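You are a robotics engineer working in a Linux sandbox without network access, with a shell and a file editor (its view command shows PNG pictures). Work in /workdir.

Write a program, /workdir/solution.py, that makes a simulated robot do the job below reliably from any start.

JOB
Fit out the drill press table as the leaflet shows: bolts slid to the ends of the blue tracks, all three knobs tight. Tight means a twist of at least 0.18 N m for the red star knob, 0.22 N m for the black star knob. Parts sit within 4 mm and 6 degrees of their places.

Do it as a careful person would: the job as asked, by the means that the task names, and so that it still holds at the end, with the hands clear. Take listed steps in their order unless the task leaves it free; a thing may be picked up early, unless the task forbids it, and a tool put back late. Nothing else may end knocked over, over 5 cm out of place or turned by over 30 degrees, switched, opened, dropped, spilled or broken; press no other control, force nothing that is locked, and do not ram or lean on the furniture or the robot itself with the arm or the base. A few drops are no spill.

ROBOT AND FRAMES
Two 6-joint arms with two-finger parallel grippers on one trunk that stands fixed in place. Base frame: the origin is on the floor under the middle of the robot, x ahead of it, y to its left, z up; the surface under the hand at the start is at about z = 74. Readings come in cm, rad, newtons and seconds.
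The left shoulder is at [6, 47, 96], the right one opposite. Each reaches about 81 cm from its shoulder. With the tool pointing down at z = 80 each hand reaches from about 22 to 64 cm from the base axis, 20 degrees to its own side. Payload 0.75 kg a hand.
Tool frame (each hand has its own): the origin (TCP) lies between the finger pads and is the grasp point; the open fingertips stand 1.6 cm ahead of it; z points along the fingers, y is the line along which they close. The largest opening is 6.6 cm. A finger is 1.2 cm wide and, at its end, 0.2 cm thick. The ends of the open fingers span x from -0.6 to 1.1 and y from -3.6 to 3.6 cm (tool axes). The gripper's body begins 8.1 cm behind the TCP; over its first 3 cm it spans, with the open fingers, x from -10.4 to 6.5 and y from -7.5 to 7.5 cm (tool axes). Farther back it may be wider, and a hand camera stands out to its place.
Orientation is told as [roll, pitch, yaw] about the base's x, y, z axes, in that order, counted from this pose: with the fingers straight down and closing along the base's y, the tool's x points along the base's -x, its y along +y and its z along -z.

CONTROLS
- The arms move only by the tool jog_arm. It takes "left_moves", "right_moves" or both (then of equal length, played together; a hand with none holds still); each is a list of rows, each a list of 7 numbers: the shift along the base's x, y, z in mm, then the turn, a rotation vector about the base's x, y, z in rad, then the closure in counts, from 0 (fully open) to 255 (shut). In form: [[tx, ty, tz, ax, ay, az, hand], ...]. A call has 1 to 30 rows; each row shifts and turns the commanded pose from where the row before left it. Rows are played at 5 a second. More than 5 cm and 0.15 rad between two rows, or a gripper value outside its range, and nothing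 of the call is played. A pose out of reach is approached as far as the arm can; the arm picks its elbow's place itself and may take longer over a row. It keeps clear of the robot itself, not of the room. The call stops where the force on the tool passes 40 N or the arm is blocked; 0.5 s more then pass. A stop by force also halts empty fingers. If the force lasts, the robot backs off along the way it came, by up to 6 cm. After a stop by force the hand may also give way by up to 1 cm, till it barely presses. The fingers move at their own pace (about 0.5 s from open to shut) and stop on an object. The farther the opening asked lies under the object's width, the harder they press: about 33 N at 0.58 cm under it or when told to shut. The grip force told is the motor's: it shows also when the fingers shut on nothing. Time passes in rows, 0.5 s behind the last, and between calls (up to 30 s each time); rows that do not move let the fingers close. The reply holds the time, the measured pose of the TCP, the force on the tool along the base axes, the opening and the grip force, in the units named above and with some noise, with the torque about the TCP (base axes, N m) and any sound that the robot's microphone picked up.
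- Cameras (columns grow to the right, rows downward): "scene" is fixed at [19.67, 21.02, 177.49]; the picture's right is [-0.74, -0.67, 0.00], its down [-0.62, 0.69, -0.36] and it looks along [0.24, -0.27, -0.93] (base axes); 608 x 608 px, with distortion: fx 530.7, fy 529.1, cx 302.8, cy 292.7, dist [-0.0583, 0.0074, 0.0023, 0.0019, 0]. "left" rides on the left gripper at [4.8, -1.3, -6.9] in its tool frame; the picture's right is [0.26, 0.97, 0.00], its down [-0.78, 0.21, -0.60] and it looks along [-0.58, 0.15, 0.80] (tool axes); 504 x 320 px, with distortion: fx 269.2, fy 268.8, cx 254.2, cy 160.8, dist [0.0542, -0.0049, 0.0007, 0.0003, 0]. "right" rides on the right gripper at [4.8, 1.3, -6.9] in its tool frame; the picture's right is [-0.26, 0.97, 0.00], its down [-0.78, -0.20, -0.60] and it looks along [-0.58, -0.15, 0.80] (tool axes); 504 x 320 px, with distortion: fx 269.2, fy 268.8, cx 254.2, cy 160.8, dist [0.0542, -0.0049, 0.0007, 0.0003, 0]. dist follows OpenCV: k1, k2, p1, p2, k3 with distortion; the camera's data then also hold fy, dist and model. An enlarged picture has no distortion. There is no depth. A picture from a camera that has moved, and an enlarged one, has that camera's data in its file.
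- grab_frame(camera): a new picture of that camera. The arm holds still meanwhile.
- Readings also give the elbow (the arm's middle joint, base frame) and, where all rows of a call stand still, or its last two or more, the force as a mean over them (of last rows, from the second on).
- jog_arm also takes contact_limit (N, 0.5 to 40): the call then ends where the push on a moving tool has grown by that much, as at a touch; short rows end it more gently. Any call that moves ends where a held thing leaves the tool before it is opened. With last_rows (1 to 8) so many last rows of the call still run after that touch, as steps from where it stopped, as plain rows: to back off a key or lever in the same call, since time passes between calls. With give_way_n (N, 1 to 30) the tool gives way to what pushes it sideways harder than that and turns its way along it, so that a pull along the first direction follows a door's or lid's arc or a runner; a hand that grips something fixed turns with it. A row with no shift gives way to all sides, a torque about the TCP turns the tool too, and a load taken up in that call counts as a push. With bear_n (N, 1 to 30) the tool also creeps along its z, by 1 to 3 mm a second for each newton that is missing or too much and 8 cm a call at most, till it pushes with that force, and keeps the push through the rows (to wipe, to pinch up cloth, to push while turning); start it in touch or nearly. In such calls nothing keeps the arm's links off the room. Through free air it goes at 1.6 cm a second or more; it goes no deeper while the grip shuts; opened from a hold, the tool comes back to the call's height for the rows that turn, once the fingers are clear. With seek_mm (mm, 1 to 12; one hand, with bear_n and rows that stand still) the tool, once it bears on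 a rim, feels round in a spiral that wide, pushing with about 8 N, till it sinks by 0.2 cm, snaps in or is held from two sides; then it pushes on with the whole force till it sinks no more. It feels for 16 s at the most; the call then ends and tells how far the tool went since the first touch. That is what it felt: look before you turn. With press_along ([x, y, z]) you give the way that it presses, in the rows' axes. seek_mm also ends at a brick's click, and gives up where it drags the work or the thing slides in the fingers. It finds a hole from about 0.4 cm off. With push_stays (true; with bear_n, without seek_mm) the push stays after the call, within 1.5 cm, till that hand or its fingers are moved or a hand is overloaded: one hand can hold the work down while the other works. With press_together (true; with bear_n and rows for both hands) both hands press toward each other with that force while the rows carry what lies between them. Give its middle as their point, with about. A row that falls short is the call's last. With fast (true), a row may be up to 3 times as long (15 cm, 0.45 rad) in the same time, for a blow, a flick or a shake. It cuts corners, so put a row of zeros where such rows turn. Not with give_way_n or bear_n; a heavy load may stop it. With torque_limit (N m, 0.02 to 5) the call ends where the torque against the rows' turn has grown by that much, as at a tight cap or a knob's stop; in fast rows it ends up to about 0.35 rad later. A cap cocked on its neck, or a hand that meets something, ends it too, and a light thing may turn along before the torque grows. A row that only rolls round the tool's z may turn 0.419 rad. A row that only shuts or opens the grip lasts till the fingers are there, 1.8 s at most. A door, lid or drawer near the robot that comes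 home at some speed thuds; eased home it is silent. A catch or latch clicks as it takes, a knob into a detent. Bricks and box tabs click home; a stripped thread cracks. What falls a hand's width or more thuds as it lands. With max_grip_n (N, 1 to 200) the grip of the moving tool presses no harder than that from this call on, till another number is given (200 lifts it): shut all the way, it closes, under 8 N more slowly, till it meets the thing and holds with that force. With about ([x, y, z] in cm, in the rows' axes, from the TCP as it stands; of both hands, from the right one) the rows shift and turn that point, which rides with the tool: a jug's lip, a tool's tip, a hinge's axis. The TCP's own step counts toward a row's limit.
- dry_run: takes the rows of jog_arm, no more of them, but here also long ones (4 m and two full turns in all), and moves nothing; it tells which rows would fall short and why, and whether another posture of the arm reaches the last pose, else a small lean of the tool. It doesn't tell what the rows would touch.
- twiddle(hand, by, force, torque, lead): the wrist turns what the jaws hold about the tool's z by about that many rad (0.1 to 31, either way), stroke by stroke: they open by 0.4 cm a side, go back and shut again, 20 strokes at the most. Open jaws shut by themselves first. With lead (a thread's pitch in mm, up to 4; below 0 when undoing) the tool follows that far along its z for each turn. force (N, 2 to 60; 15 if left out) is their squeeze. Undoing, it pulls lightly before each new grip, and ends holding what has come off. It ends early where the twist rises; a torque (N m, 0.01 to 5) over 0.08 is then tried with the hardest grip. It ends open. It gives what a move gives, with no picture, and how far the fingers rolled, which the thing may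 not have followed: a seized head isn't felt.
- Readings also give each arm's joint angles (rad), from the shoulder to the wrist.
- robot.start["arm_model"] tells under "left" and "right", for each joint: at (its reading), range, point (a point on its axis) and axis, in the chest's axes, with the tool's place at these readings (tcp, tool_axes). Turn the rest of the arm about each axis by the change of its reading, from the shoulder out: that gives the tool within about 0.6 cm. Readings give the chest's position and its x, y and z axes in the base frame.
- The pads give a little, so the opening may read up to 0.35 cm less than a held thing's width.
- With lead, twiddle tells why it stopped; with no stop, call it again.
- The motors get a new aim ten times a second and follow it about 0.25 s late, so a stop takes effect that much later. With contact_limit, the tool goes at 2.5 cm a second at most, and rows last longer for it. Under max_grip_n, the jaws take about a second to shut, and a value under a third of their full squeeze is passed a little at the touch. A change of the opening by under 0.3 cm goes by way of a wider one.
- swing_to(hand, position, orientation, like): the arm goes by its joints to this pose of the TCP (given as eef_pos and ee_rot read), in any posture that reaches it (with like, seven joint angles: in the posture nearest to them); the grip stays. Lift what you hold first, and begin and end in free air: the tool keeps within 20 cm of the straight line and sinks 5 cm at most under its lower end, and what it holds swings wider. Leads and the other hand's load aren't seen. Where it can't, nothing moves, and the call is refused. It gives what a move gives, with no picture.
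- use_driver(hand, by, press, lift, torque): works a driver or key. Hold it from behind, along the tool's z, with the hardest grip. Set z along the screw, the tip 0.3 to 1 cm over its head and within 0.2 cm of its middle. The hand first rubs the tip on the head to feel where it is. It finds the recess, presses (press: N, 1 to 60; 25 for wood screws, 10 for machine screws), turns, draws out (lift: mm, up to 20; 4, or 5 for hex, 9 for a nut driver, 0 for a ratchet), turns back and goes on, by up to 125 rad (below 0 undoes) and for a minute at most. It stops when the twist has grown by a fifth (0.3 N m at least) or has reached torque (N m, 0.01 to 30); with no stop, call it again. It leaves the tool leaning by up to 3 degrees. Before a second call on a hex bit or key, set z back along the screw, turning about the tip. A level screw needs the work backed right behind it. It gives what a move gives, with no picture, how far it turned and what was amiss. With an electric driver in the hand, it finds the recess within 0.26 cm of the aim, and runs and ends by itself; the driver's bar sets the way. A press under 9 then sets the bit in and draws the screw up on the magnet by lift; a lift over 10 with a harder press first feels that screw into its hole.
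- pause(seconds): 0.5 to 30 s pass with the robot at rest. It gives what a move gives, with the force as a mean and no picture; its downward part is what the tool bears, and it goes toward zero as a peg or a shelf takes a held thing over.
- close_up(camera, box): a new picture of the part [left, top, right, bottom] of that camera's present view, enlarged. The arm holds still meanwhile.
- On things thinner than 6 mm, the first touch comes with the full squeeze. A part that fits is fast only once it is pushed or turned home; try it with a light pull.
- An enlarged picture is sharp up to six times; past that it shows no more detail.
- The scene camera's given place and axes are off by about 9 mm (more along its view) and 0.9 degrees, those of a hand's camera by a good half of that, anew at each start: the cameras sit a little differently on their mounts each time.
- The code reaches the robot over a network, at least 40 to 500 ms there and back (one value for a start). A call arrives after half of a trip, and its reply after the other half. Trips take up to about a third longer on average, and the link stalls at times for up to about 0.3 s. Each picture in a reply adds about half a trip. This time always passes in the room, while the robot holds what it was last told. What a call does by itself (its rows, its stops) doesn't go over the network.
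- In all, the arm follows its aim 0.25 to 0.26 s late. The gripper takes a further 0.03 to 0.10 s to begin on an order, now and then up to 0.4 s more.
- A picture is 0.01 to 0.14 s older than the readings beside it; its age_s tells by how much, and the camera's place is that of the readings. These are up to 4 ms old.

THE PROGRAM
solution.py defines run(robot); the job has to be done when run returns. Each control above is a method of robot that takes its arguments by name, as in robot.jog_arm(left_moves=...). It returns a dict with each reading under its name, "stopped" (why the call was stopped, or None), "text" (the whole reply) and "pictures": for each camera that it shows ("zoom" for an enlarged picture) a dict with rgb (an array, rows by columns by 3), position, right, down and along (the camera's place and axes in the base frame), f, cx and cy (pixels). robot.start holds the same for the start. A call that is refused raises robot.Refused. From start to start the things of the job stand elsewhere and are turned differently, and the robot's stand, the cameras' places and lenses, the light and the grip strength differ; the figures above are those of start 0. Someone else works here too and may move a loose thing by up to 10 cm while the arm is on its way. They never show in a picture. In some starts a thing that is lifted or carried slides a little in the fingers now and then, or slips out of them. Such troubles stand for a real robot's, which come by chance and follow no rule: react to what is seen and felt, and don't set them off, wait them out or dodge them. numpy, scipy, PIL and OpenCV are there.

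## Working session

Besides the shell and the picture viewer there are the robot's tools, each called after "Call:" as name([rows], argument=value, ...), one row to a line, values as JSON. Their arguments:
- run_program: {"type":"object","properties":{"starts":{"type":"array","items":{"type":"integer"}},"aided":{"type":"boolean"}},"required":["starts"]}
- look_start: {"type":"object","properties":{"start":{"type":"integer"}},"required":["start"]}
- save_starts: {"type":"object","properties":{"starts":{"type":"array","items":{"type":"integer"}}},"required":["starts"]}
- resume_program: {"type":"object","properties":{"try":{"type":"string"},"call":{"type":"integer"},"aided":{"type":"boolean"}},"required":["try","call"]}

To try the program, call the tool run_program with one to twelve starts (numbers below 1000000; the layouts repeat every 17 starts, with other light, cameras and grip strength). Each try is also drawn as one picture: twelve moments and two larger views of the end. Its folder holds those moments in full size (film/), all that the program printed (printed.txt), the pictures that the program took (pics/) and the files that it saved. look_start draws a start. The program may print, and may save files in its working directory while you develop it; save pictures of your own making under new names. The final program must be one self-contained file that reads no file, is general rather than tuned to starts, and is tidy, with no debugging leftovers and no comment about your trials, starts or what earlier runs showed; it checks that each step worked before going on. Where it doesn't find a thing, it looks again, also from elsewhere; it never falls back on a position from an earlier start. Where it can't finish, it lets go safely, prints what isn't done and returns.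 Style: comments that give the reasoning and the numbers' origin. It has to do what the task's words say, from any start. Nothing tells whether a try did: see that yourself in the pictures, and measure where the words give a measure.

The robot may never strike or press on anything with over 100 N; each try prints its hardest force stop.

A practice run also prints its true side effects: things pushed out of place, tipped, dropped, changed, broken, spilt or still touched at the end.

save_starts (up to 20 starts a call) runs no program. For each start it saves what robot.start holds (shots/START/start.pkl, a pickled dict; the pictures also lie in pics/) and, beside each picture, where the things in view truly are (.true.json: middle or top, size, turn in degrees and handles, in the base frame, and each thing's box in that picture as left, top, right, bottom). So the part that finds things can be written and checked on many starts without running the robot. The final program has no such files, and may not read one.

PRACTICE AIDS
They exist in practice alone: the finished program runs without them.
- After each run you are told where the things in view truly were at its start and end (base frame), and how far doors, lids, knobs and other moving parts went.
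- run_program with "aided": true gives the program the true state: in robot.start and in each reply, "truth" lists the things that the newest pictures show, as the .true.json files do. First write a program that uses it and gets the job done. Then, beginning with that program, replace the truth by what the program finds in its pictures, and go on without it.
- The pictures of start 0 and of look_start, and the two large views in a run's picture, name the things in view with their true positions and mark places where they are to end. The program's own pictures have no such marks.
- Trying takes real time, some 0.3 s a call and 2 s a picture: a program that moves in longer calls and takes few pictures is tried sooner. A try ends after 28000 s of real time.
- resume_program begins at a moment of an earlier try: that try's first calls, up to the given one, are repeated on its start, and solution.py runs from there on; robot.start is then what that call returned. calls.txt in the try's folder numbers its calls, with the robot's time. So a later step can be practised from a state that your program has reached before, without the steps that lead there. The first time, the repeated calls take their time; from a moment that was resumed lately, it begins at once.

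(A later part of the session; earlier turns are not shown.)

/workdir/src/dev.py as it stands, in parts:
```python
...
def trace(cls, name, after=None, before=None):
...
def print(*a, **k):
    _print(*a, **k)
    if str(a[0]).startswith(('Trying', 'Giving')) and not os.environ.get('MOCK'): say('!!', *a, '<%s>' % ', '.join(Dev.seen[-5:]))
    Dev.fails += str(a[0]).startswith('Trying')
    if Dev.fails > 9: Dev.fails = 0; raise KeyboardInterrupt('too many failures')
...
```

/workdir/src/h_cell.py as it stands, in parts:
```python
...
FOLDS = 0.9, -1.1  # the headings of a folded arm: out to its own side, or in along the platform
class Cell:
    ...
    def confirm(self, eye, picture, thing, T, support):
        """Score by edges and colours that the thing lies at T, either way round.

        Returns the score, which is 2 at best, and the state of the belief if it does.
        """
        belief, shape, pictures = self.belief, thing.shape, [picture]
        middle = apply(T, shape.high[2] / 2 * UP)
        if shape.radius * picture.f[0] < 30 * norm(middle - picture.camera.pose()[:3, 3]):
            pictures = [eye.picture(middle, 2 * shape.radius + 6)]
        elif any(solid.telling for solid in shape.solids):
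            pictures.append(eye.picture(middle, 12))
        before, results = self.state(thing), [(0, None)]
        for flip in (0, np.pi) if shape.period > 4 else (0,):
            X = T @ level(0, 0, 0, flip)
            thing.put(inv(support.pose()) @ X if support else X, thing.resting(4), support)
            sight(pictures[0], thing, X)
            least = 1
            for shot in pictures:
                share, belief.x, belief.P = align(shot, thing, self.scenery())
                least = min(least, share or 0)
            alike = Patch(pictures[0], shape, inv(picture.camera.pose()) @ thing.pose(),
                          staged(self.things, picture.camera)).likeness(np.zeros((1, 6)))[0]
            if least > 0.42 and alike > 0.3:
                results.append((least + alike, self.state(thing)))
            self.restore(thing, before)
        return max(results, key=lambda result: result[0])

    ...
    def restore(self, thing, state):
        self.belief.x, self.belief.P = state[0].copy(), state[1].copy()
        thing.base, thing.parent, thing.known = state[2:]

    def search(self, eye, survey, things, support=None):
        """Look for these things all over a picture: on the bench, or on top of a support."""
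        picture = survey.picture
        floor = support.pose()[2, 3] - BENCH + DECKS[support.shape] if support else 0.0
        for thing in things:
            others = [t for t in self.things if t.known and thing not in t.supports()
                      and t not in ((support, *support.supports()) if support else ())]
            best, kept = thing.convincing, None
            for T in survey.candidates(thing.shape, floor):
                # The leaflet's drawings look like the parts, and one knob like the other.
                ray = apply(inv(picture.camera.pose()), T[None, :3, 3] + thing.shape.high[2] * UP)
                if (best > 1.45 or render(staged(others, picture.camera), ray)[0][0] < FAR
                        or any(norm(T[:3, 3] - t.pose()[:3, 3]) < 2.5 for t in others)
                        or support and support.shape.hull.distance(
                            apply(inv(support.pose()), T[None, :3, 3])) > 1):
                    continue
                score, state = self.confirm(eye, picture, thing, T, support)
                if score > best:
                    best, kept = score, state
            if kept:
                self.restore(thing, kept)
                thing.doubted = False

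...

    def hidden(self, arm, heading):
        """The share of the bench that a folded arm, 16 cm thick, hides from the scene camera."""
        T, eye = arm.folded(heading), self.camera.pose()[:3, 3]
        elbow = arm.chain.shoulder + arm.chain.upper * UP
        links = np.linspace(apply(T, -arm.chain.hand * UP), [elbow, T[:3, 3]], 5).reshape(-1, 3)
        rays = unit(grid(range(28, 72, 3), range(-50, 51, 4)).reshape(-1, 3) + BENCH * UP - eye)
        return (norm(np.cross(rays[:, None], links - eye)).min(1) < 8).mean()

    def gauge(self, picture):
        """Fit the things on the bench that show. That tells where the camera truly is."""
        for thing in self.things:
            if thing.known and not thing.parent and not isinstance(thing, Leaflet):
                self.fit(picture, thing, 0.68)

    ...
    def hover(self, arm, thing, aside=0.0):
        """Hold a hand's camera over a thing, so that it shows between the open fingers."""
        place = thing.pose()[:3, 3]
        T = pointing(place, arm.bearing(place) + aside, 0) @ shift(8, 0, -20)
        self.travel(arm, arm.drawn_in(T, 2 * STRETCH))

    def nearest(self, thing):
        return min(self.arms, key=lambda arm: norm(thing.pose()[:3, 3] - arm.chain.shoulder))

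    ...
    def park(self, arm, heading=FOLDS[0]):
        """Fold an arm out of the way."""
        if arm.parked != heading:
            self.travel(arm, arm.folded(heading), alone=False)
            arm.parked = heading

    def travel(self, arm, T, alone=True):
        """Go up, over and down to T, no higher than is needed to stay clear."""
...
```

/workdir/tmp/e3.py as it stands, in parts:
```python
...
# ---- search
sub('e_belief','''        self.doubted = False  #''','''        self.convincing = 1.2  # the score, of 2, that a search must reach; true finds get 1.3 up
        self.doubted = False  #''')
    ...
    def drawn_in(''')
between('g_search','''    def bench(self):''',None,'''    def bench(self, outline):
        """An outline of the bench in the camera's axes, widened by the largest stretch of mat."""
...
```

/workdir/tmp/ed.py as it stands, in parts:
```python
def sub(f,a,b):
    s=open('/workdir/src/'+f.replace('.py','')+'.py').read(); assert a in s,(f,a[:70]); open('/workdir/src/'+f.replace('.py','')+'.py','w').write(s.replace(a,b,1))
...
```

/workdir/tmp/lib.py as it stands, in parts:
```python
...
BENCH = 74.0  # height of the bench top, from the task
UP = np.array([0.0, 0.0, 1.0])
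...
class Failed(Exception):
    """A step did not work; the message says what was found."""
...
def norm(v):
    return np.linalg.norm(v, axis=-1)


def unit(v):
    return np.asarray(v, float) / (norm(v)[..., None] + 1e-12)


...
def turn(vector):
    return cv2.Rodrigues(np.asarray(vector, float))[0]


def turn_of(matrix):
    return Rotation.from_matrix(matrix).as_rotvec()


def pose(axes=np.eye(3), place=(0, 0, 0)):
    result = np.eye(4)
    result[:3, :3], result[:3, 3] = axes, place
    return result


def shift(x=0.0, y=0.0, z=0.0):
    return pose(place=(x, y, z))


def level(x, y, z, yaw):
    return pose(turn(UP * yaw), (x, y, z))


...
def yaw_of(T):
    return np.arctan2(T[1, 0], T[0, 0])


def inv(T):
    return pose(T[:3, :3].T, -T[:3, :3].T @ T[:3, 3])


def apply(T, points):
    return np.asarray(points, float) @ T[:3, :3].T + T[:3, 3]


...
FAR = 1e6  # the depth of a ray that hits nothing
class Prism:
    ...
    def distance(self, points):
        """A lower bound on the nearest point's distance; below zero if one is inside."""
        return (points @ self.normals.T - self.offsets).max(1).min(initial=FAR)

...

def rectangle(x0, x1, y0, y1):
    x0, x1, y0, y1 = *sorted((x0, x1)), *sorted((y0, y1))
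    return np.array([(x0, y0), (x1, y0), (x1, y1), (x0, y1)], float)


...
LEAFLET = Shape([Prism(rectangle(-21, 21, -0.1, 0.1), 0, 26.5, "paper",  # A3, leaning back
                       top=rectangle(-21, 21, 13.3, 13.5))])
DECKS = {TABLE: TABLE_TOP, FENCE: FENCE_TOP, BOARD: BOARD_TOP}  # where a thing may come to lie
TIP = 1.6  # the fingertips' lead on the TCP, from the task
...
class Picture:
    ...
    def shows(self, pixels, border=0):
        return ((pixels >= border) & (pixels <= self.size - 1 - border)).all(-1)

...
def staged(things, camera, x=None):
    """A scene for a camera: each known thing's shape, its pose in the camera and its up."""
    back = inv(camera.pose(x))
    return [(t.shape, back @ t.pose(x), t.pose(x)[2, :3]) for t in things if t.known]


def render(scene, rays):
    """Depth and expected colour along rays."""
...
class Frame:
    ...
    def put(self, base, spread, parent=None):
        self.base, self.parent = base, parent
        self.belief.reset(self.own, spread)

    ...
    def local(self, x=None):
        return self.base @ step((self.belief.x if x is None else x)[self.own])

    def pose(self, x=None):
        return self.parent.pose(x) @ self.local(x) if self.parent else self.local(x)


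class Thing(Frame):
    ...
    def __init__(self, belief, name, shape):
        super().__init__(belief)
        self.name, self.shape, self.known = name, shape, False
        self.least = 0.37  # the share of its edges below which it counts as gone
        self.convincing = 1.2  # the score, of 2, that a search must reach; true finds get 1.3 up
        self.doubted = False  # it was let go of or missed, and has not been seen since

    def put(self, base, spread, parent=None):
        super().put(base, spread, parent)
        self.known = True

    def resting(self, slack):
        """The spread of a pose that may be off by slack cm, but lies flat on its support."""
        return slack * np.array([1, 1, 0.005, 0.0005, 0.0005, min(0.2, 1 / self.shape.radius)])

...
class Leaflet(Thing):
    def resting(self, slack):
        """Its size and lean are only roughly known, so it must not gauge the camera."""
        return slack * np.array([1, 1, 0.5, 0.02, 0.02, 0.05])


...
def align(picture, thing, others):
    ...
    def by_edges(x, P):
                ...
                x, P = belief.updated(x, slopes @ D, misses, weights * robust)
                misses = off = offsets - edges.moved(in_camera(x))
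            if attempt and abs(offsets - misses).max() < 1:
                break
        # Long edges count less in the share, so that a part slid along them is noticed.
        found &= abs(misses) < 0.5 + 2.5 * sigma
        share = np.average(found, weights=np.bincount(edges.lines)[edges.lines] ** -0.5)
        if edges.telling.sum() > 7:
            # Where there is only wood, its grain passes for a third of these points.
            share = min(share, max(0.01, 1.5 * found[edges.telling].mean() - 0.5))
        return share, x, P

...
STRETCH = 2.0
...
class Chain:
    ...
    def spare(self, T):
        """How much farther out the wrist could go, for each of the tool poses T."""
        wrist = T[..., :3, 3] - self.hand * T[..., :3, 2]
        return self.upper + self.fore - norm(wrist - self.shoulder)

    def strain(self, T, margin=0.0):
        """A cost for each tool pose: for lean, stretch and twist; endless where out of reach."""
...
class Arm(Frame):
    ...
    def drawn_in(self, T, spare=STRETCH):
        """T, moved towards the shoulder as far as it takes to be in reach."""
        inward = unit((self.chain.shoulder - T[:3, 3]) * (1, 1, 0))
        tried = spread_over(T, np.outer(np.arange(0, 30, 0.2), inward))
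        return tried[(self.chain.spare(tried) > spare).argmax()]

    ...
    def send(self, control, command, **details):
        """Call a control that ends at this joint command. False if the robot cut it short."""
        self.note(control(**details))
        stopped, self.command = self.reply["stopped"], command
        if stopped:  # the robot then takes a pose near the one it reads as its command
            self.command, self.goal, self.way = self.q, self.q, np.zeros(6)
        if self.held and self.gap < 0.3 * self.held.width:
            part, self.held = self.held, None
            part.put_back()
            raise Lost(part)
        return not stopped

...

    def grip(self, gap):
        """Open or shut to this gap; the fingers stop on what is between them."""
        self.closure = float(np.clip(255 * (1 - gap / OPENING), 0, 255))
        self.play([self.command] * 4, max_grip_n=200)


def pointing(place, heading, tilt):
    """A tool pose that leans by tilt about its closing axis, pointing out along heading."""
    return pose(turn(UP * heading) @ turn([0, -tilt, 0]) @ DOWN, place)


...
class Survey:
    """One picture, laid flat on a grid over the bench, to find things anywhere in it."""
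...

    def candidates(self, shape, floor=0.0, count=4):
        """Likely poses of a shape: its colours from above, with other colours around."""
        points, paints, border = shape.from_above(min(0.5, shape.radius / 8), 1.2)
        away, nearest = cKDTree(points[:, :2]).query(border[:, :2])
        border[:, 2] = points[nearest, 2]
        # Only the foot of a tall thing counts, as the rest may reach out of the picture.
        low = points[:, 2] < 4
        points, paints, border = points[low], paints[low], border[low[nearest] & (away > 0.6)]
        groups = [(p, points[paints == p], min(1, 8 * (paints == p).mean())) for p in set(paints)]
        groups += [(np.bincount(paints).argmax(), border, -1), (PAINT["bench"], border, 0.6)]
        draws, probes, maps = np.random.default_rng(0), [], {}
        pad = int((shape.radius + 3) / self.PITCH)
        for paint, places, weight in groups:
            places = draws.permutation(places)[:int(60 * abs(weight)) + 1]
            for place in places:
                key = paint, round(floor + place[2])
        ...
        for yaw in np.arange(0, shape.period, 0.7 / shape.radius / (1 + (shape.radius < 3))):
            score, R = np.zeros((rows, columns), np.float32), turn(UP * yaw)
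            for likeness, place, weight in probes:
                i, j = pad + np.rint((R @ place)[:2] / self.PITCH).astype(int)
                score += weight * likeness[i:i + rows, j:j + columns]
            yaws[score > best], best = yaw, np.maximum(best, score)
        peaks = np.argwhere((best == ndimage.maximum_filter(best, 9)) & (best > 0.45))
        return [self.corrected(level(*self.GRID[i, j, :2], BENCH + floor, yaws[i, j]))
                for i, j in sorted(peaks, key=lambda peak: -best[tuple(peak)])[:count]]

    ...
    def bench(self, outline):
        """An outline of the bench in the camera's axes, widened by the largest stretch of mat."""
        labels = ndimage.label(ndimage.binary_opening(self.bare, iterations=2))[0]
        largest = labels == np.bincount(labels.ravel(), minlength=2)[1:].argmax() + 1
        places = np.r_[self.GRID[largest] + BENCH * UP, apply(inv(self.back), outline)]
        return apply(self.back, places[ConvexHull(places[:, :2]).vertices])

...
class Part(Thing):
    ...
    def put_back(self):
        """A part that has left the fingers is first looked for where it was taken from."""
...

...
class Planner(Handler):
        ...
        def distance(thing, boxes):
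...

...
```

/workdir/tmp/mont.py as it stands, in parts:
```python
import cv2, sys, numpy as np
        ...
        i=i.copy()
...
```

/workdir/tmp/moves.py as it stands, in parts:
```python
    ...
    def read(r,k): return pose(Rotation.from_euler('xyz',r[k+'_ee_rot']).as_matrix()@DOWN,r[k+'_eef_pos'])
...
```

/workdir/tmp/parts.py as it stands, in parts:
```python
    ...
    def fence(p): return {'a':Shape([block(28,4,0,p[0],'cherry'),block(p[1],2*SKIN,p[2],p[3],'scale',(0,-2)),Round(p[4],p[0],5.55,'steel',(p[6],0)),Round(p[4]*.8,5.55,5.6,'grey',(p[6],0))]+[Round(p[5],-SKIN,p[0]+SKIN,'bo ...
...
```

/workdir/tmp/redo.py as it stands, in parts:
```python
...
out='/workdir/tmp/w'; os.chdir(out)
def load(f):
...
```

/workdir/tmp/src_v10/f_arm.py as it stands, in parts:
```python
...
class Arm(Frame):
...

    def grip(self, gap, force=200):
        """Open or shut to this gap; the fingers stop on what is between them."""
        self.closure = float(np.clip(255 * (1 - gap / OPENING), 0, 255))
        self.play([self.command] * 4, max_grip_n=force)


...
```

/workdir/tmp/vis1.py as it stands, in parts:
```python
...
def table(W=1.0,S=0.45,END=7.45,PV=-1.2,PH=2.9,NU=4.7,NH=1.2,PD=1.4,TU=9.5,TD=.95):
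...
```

```bash
cd /workdir && cat > tmp/t12.py <<'E'
import pickle,glob,re,numpy as np
for run in sorted(glob.glob('runs/019_*')+glob.glob('runs/022_*')):
    tr=open(run+'/trace.txt').read().split('\n'); L=None; out=[]
    for i,l in enumerate(tr):
        if 'push_home before 1' in l and i+1<len(tr) and 'grasp' in tr[i+1] and 'True' in tr[i+1]:
            L=L or pickle.load(open(run+'/log.pkl','rb'))
            n=int(re.match(r'\[(\d+)',tr[i+1])[1]); s=tr[i+1].split()[3]
            tb=lambda k:[x for x in L[k][2]['truth'] if 'press table' in x['name']][0]
            z0=L[n-1][2][s+'_eef_pos'][2]; ks=[k for k in range(n+1,n+4) if L[k][2][s+'_finger_gap']<1]
            p0,p1=np.array(L[n-1][2][s+'_eef_pos']),np.array(L[ks[-1]][2][s+'_eef_pos']); sh=np.array([6,47 if s=='left' else -47])
            out.append('r%.0f>%.0f dz %s tab %.1f/%.0f'%(np.linalg.norm(p0[:2]-sh),np.linalg.norm(p1[:2]-sh),' '.join('%.2f'%(L[k][2][s+'_eef_pos'][2]-z0) for k in ks[:-1]),np.linalg.norm(np.array(tb(ks[-1])['centre'])-tb(n-1)['centre']),tb(ks[-1])['yaw']-tb(n-1)['yaw']))
    print(run[5:],' | '.join(out))
E
python3 tmp/t12.py; cat > tmp/t13.py <<'E'
import sys; sys.path.insert(0,'/workdir/tmp')
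from redo import *
for f in sorted(glob.glob('/workdir/runs/022_start212/s03[789]*.pkl')):
    job,name,a,k=load(f); arm=job.arms[1]; w=[x for x in job.washers if x.seat.pose()[1,3]>0][0]
    nominal=w.seat.pose(z=1.5)@w.turns[:,None]@w.grips[w.grip] if w.grip is not None else None
    s='%s nominal %.2f seat %s tilt %.1f'%(f[-18:],arm.chain.spare(nominal).max() if nominal is not None else 0,w.seat.pose()[:3,3],np.degrees(np.arccos(w.seat.pose()[2,2])))
    if arm.held:
        P=w.seat.pose(z=1)@w.turns@S.inv(w.local()); c=arm.chain.strain(P)
        s+=' held best %.2f chosen %.2f now %.2f inhand lean %.1f'%(arm.chain.spare(P).max(),arm.chain.spare(P)[c.argmin()],arm.chain.spare(arm.pose()),np.degrees(np.arccos(-w.local()[2,2])))
    print(s)
E
python3 tmp/t13.py
```

```text
019_start100 r43>57 dz 0.00 tab 0.3/-1 | r42>55 dz 0.02 0.02 tab 0.0/0
019_start68 r54>48 dz 0.03 tab 0.0/0 | r50>39 dz 0.06 tab 0.2/-1
019_start69 r47>58 dz 0.09 tab 0.1/0 | r67>55 dz 0.26 0.26 tab 0.3/-1
019_start71 
019_start72 r46>39 dz -0.06 tab 0.1/1 | r58>48 dz 0.08 tab 0.4/-1
019_start73 
019_start74 r46>57 dz 0.13 -0.01 tab 0.1/-1 | r36>49 dz -0.01 tab 0.2/1
019_start75 r45>53 dz 0.09 tab 0.0/0 | r43>51 dz 0.05 0.04 tab 0.1/0
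019_start80 r54>42 dz -0.03 0.05 tab 0.2/1 | r64>55 dz 0.14 0.16 tab 0.2/-1
019_start81 r62>55 dz 0.19 tab 0.1/1 | r47>38 dz 0.06 tab 0.2/-1
019_start83 r43>56 dz 0.05 0.05 tab 0.3/-1 | r42>56 dz 0.03 tab 0.3/0
019_start90 r46>56 dz -0.01 tab 0.1/0 | r43>51 dz 0.06 tab 0.1/0
022_start208 r46>39 dz -0.01 tab 0.1/0 | r58>48 dz 0.07 tab 0.4/0
022_start212 r47>45 dz 0.01 tab 0.0/0 | r65>64 dz 0.06 tab 0.4/-1
022_start213 r57>43 dz 0.10 tab 0.1/0 | r55>55 dz 0.13 tab 0.6/-2
022_start215 r63>56 dz 0.12 tab 0.1/0 | r49>39 dz 0.12 tab 0.2/0
022_start216 r62>52 dz 0.09 tab 0.2/-1 | r52>39 dz 0.05 tab 0.2/1
022_start219 r43>57 dz 0.00 tab 0.3/-1 | r42>56 dz 0.03 tab 0.2/0
022_start227 r46>56 dz 0.02 -0.02 tab 0.1/-1 | r35>48 dz 0.00 tab 0.1/1
022_start229 r46>44 dz 0.22 tab 0.2/1 | r64>63 dz 0.47 0.17 tab 3.6/-12
022_start239 r47>58 dz 0.02 tab 0.0/0 | r67>56 dz 0.24 tab 0.2/-1
022_start68 r54>48 dz 0.04 tab 0.1/0 | r50>39 dz -0.01 tab 0.1/0
022_start71 r37>50 dz 0.01 tab 0.2/-1 | r53>56 dz 0.05 tab 0.0/0
022_start73 
0370_fit_plain.pkl nominal 0.00 seat [28.99  8.96 79.98] tilt 0.2
12/s0370_grasp.pkl nominal 2.88 seat [28.99  8.96 79.98] tilt 0.2
0370_push_home.pkl nominal 0.00 seat [28.99  8.96 79.98] tilt 0.2
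12/s0385_watch.pkl nominal 2.88 seat [28.98  8.97 79.98] tilt 0.2 held best 2.19 chosen 2.19 now 2.16 inhand lean 8.1
12/s0388_watch.pkl nominal 2.79 seat [28.97  9.   79.92] tilt 0.5 held best 1.61 chosen -1.94 now 2.09 inhand lean 6.6
12/s0390_watch.pkl nominal 2.80 seat [28.96  9.02 79.92] tilt 0.5 held best 0.71 chosen -1.11 now 2.12 inhand lean 4.0
12/s0393_watch.pkl nominal 2.81 seat [28.99  9.01 79.93] tilt 0.5 held best 0.38 chosen -0.61 now 2.10 inhand lean 2.7
12/s0395_watch.pkl nominal 2.76 seat [29.    9.07 79.94] tilt 0.5 held best 0.22 chosen -0.09 now 2.12 inhand lean 1.6
/s0399_inspect.pkl nominal 2.71 seat [28.99  9.07 79.95] tilt 0.3
```

```bash
cd /workdir && python3 tmp/mont.py 3 1 tmp/m.png $(ls runs/022_start71/o0{517,540,584,608,646}_* runs/022_start212/o063[5-7]_* 2>/dev/null) 2>&1 | tail -1
```

```text
(no output)
```

View /workdir/tmp/m.png

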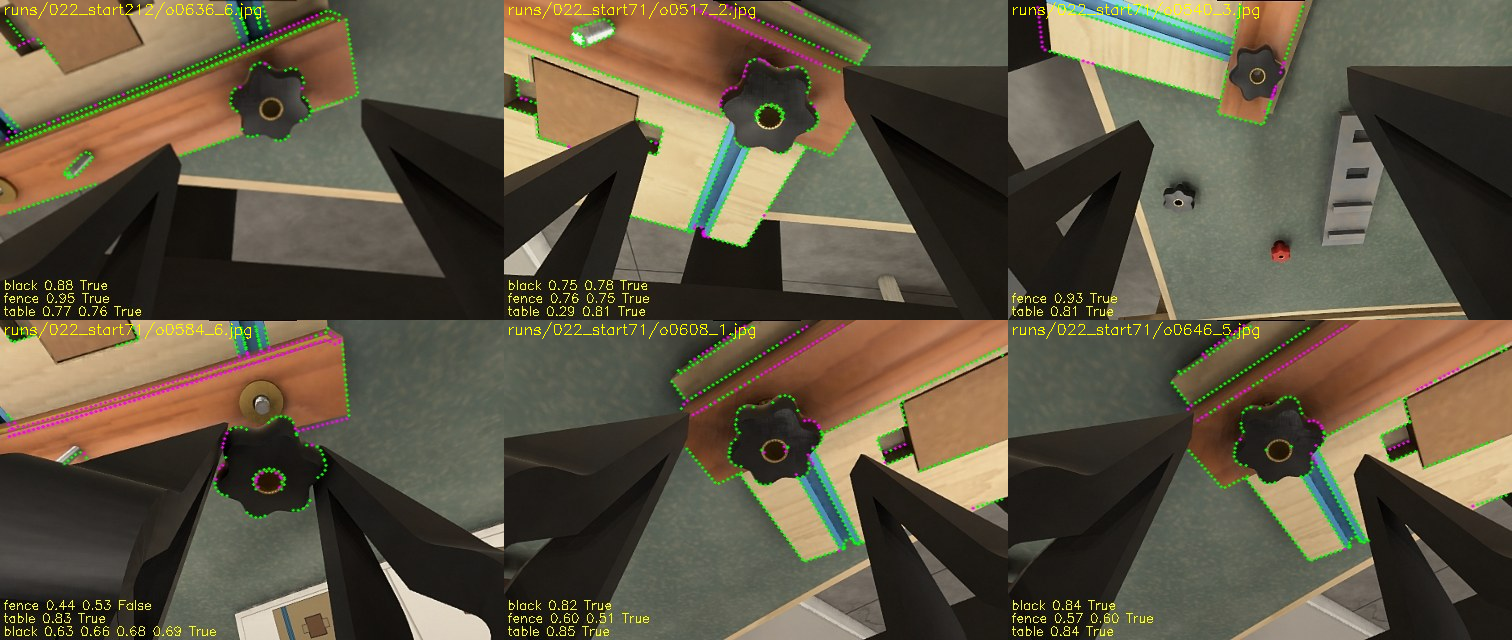

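```bash
cd /workdir && cat > tmp/t14.py <<'E'
import sys; sys.path.insert(0,'/workdir/tmp')
from redo import *
for f in sorted(glob.glob('/workdir/runs/022_start71/s0[56]*_*.pkl')):
    if not any(w in f for w in ('regrip','inspect','watch')): continue
    job,name,a,k=load(f); F=job.fence.local(); T=job.table.pose()
    print(f.split('/')[-1][:14],'fence',F[:3,3],np.degrees(S.turn_of(F[:3,:3])).round(1),'table',T[:3,3],np.degrees([T[2,0],T[2,1],S.yaw_of(T)]).round(1))
E
python3 tmp/t14.py | head -22
```

```text
s0501_regrip.p fence [-0.02  6.22  2.39] [0.2 0.1 0.4] table [36.89  8.83 74.  ] [   0.     0.  -108.5]
s0512_regrip.p fence [-0.01  6.23  2.39] [0.2 0.1 0.8] table [36.94  8.89 74.  ] [   0.     0.  -108.2]
s0538_inspect. fence [-0.03  6.22  2.39] [0.2 0.1 0.8] table [37.35  9.28 74.  ] [   0.     0.  -107.2]
s0554_watch.pk fence [-0.04  6.56  2.39] [0.2 0.1 1.1] table [37.67  9.51 74.  ] [   0.     0.  -108.1]
s0557_watch.pk fence [-0.04  6.55  2.39] [0.2 0.1 1.2] table [37.94  9.26 74.  ] [   0.     0.  -108.1]
s0559_watch.pk fence [-0.04  6.55  2.39] [0.2 0.1 1.2] table [37.95  9.19 74.  ] [   0.    0. -108.]
s0564_inspect. fence [-0.04  6.55  2.39] [0.2 0.1 1.2] table [37.97  9.19 74.  ] [   0.     0.  -108.1]
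s0583_watch.pk fence [-0.04  6.55  2.39] [0.2 0.1 1.2] table [38.11  9.15 74.  ] [   0.     0.  -108.3]
s0586_watch.pk fence [-0.04  6.55  2.39] [0.2 0.1 1.2] table [38.11  9.15 74.  ] [   0.    0. -108.]
s0588_watch.pk fence [-0.06  6.46  2.39] [0.2 0.1 0.8] table [37.97  9.23 74.  ] [   0.     0.  -108.2]
s0591_watch.pk fence [-0.06  6.26  2.39] [0.2 0.1 0.9] table [38.06  9.19 74.  ] [   0.     0.  -108.4]
s0593_regrip.p fence [-0.06  6.26  2.39] [0.2 0.1 0.9] table [38.06  9.19 74.  ] [   0.     0.  -108.4]
s0603_regrip.p fence [-0.05  6.21  2.4 ] [0.2 0.1 0.5] table [38.12  9.09 74.  ] [   0.     0.  -108.4]
s0613_regrip.p fence [-0.04  6.18  2.4 ] [0.2 0.1 0.4] table [38.15  9.05 74.  ] [   0.     0.  -108.4]
s0623_regrip.p fence [-0.03  6.15  2.4 ] [0.2 0.1 0.5] table [38.16  9.03 74.  ] [   0.     0.  -108.3]
s0632_regrip.p fence [-0.03  6.13  2.4 ] [0.2 0.1 0.6] table [38.15  9.02 74.  ] [   0.     0.  -108.3]
s0641_regrip.p fence [-0.02  6.08  2.4 ] [0.2 0.1 0.8] table [38.14  9.02 74.  ] [   0.     0.  -108.2]
s0652_regrip.p fence [-0.02  6.04  2.4 ] [0.2 0.1 1. ] table [38.14  9.01 74.  ] [   0.     0.  -108.2]
s0676_inspect. fence [-0.02  6.04  2.41] [0.2 0.1 1.1] table [38.11  9.01 74.  ] [   0.     0.  -108.2]
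s0692_watch.pk fence [-0.04  5.97  2.39] [0.2 0.1 1.5] table [38.17  9.13 74.  ] [   0.    0. -108.]
s0695_watch.pk fence [-0.05  5.94  2.39] [0.2 0.1 1.5] table [38.06  9.17 74.  ] [   0.    0. -108.]
s0697_watch.pk fence [-0.05  6.01  2.39] [0.2 0.1 1.5] table [38.   9.2 74. ] [   0.    0. -108.]
```

```bash
cd /workdir && cp -r src tmp/src_022 && cat tmp/ed.py && PYTHONPATH=tmp python3 - <<'E'
from ed import *
# ---- solids
sub('b_solid','''def rectangle(x0, x1, y0, y1):''','''class Tipped:
    """A solid of a shape that has been tipped into the pose T."""

    def __init__(self, solid, T):
        self.solid, self.T, self.paint = solid, T, solid.paint
        self.cut, self.sharp, self.telling = solid.cut, solid.sharp, solid.telling
        self.corners = np.concatenate(self.edges(FAR * UP))

    def edges(self, eye):
        return [apply(self.T, line) for line in self.solid.edges(apply(inv(self.T), eye))]

    def span(self, eye, rays):
        R = self.T[:3, :3]
        enter, leave, front, back = self.solid.span(apply(inv(self.T), eye), rays @ R)
        return enter, leave, front @ R.T, back @ R.T


def rectangle(x0, x1, y0, y1):''')
sub('e_belief','''            # Where there is only wood, its grain passes for a third of these points.
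            share = min(share, max(0.01, 1.5 * found[edges.telling].mean() - 0.5))''','''            # Where there is only wood, its grain passes for up to half of these points.
            share = min(share, max(0.01, 3 * found[edges.telling].mean() - 1.15))''')
sub('e_belief','''        self.doubted = False  # it was let go of or missed, and has not been seen since
''','''        self.doubted = False  # it was let go of or missed, and has not been seen since
        self.guises = [self]  # and, once it has fallen, stand-ins for the ways it may lie
        self.slant = np.zeros(6)  # how far it may then lie from flat, as a spread
''')
sub('f_arm','''        """T, moved towards the shoulder as far as it takes to be in reach."""
        inward = unit((self.chain.shoulder - T[:3, 3]) * (1, 1, 0))
''','''        """T, brought into reach: leant about the fingertips by up to 7 degrees, then shifted."""
        inward, tips = unit((self.chain.shoulder - T[:3, 3]) * (1, 1, 0)), apply(T, TIP * UP)
        for _ in range(24):
            if self.chain.spare(T) > spare:
                return T
            T = pose(turn(0.005 * np.cross(UP, inward)), tips) @ shift(*-tips) @ T
''')
sub('f_arm','part.put_back()','part.drop()')
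sub('f_arm','''    def grip(self, gap):''','''    def grip(self, gap, force=200):''')
sub('f_arm','max_grip_n=200','max_grip_n=force')
sub('g_search','def candidates(self, shape, floor=0.0, count=4):','def candidates(self, shape, floor):')
sub('g_search','''-best[tuple(peak)])[:count]]''','''-best[tuple(peak)])[:12]]''')
sub('g_search','''        low = points[:, 2] < 4
''','''        low = points[:, 2] < (4 if shape is LEAFLET else FAR)
''')
sub('g_search','''# Only the foot of a tall thing counts, as the rest may reach out of the picture.''','''# Only the leaflet's foot counts, as the rest may reach out of the picture.''')
sub('g_search','''widened by the largest stretch of mat."""''','''widened by the mat that shows."""''')
sub('g_search','''        places = np.r_[self.GRID[largest] + BENCH * UP,''','''        # The floor before the bench may have the mat's colour, but is not part of its largest stretch.
        mat = (labels > 0) & (self.GRID[..., 0] >= self.GRID[largest, 0].min(initial=FAR))
        places = np.r_[self.GRID[mat] + BENCH * UP,''')
sub('h_cell','''            thing.put(inv(support.pose()) @ X if support else X, thing.resting(4), support)''','''            thing.put(inv(support.pose()) @ X if support else X, thing.resting(4) + thing.slant,
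                      support)''')
s=open('src/h_cell.py').read()
a=s.index('    def search(self'); b=s.index('    def hidden(self')
s=s[:a]+'''    def places(self, survey, thing, support):
        """Likely places of a thing in a picture: on the bench, or on top of a support."""
        camera = survey.picture.camera
        floor = support.pose()[2, 3] - BENCH + DECKS[support.shape] if support else 0.0
        others = [t for t in self.things if t.known and thing not in t.supports()]
        for T in survey.candidates(thing.shape, floor):
            # The leaflet's drawings look like the parts, and one knob like the other.
            top = apply(inv(camera.pose()), T[None, :3, 3] + thing.shape.high[2] * UP)
            middle = T[None, :3, 3] + thing.shape.high[2] / 2 * UP
            if not any(render(staged([t], camera), top)[0][0] < (1.1 if t.shape is LEAFLET else 1)
                       or t.shape.radius < 5 and t.shape.hull.distance(apply(inv(t.pose()), middle)) < 0
                       for t in others) and (
                    not support or support.shape.hull.distance(apply(inv(support.pose()), T[None, :3, 3])) < 1):
                yield T

    def search(self, eye, survey, thing, supports):
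        """Look for a thing all over a picture, and keep the guise and place that score best."""
        best, kept, sure = thing.convincing, None, None
        for support, guise in itertools.product(supports, thing.guises):
            for T in itertools.islice(self.places(survey, guise, support), 2 if support else 4):
                # After a sure find, only another guise at the same place is worth a look.
                if sure is None or guise is not kept[0] and norm(T[:2, 3] - sure) < 4:
                    score, state = self.confirm(eye, survey.picture, guise, T, support)
                    if score > best:
                        best, kept = score, (guise, state)
                        sure = T[:2, 3] if score > 1.45 else None
        if kept:
            self.restore(*kept)
            kept[0].doubted = False
        return bool(kept)

    def find(self, things, again=False, needed=True):
        """Search from the scene camera, then with each hand over its half of the bench."""
        def scan(eye):
            picture = eye.picture()
            self.gauge(picture)
            with contextlib.suppress(Failed):
                survey, supports = Survey(picture), [None]
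                if again:  # a part may have fallen on a larger one
                    supports += [t for t in self.things if t.known and t.shape in DECKS
                                 and t.shape.radius > things[0].shape.radius]
                elif eye is self:
                    self.outline = survey.bench(self.outline)
                unseen[:] = [t for t in unseen if not self.search(eye, survey, t, supports)]
            return not unseen

        unseen = list(things)
        for thing in things:
            for guise in thing.guises:
                guise.known = False
        if len(things[0].guises) > 1:  # how a fallen part lies shows best from close by
            if scan(self.hover(self.nearest(things[0]), things[0])):
                return
        for headings in zip(*(sorted(FOLDS, key=lambda fold: self.hidden(arm, fold))
                              for arm in self.arms)):
            for arm, heading in zip(self.arms, headings):
                self.park(arm, heading)
            if scan(self):
                return
        first = self.nearest(unseen[0])
        for arm, (out, swing) in itertools.product(
                sorted(self.arms, key=lambda arm: arm is not first) if needed else (),
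                ((30, 0.9), (46, 0.8), (46, 0.3), (30, 0.2), (42, -0.2))):
            heading = -swing * np.sign(arm.chain.shoulder[1])
            place = apply(level(*arm.chain.shoulder[:2], BENCH + 24, heading), (out, 0, 0))
            self.travel(arm, pointing(place, heading, -0.15))
            if scan(arm):
                return
        unseen[0].known = again  # its last place is still the best guess
        if needed:
            unseen[0].convincing = max(0.9, unseen[0].convincing - 0.15)
            raise Failed(f"the {unseen[0].name} is not to be seen")

'''+s[b:]
open('src/h_cell.py','w').write(s)
sub('h_cell','''        self.travel(arm, arm.drawn_in(T, 2 * STRETCH))
''','''        self.travel(arm, arm.drawn_in(T, 2 * STRETCH))
        return arm
''')
E
grep -n "\.search(\|candidates(\|\.find(" tmp/*.py src/*.py | cut -c1-140
```

```text
def sub(f,a,b):
    s=open('/workdir/src/'+f.replace('.py','')+'.py').read(); assert a in s,(f,a[:70]); open('/workdir/src/'+f.replace('.py','')+'.py','w').write(s.replace(a,b,1))
def between(f,a,b,new):
    s=open('/workdir/src/'+f.replace('.py','')+'.py').read(); i=s.index(a); j=s.index(b,i+1) if b else len(s); open('/workdir/src/'+f.replace('.py','')+'.py','w').write(s[:i]+new+s[j:])
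tmp/det.py:9:        C=sv.candidates(s)
tmp/e3.py:56:            self.search(eye, survey, [thing for thing in things if not thing.known])
tmp/e3.py:59:                    self.search(eye, survey, [thing for thing in missed if not thing.known
tmp/leaf.py:6:    S=Survey(pic); c=S.candidates(LEAFLET); out=[]; im=np.clip(pic.rgb,0,255).astype(np.uint8); best=0
tmp/lib.py:1151:    def candidates(self, shape, floor=0.0, count=4):
tmp/lib.py:1305:            for T in survey.candidates(thing.shape, floor):
tmp/lib.py:1328:            self.search(eye, survey, [thing for thing in things if not thing.known])
tmp/lib.py:1331:                    self.search(eye, survey, [thing for thing in missed if not thing.known
tmp/lib.py:2045:        self.find([self.leaflet], needed=False)
tmp/lib.py:2046:        self.find(loose)
tmp/lib.py:2337:            self.find(thing.supports()[-1:])
tmp/lib.py:2345:        self.find([thing])
tmp/lib_keep.py:1144:    def candidates(self, shape, floor=0.0, count=4):
tmp/lib_keep.py:1295:            for T in survey.candidates(thing.shape, floor):
tmp/lib_keep.py:1318:            self.search(eye, survey, [thing for thing in things if not thing.known])
tmp/lib_keep.py:1321:                    self.search(eye, survey, [thing for thing in things if not thing.known
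tmp/lib_keep.py:2018:        self.find([self.leaflet], needed=False)
tmp/lib_keep.py:2019:        self.find(loose)
tmp/lib_keep.py:2301:            self.find(thing.supports()[-1:])
tmp/lib_keep.py:2309:        self.find([thing])
tmp/p1.py:141:        self.find([self.leaflet], needed=False)
tmp/p1.py:142:        self.find(loose)
src/exp15.py:19:            m = re.search(r'[Rr]ows? (\d+)', r['text']); out.append(m and (95, 90, 88, 86, 84, 82, 80, 78, 76)[int(m.group(1
src/exp8.py:7:    c.find([leaf], False); say('leaflet', leaf.known and (leaf.pose()[:3, 3], np.degrees(yaw_of(leaf.pose()))))
src/exp8.py:8:    c.find(T)
src/g_search.py:42:    def candidates(self, shape, floor):
src/h_cell.py:109:        for T in survey.candidates(thing.shape, floor):
src/h_cell.py:147:                unseen[:] = [t for t in unseen if not self.search(eye, survey, t, supports)]
src/k_job.py:86:        self.find([self.leaflet], needed=False)
src/k_job.py:87:        self.find(loose)
src/k_job.py:378:            self.find(thing.supports()[-1:])
src/k_job.py:386:        self.find([thing])
```

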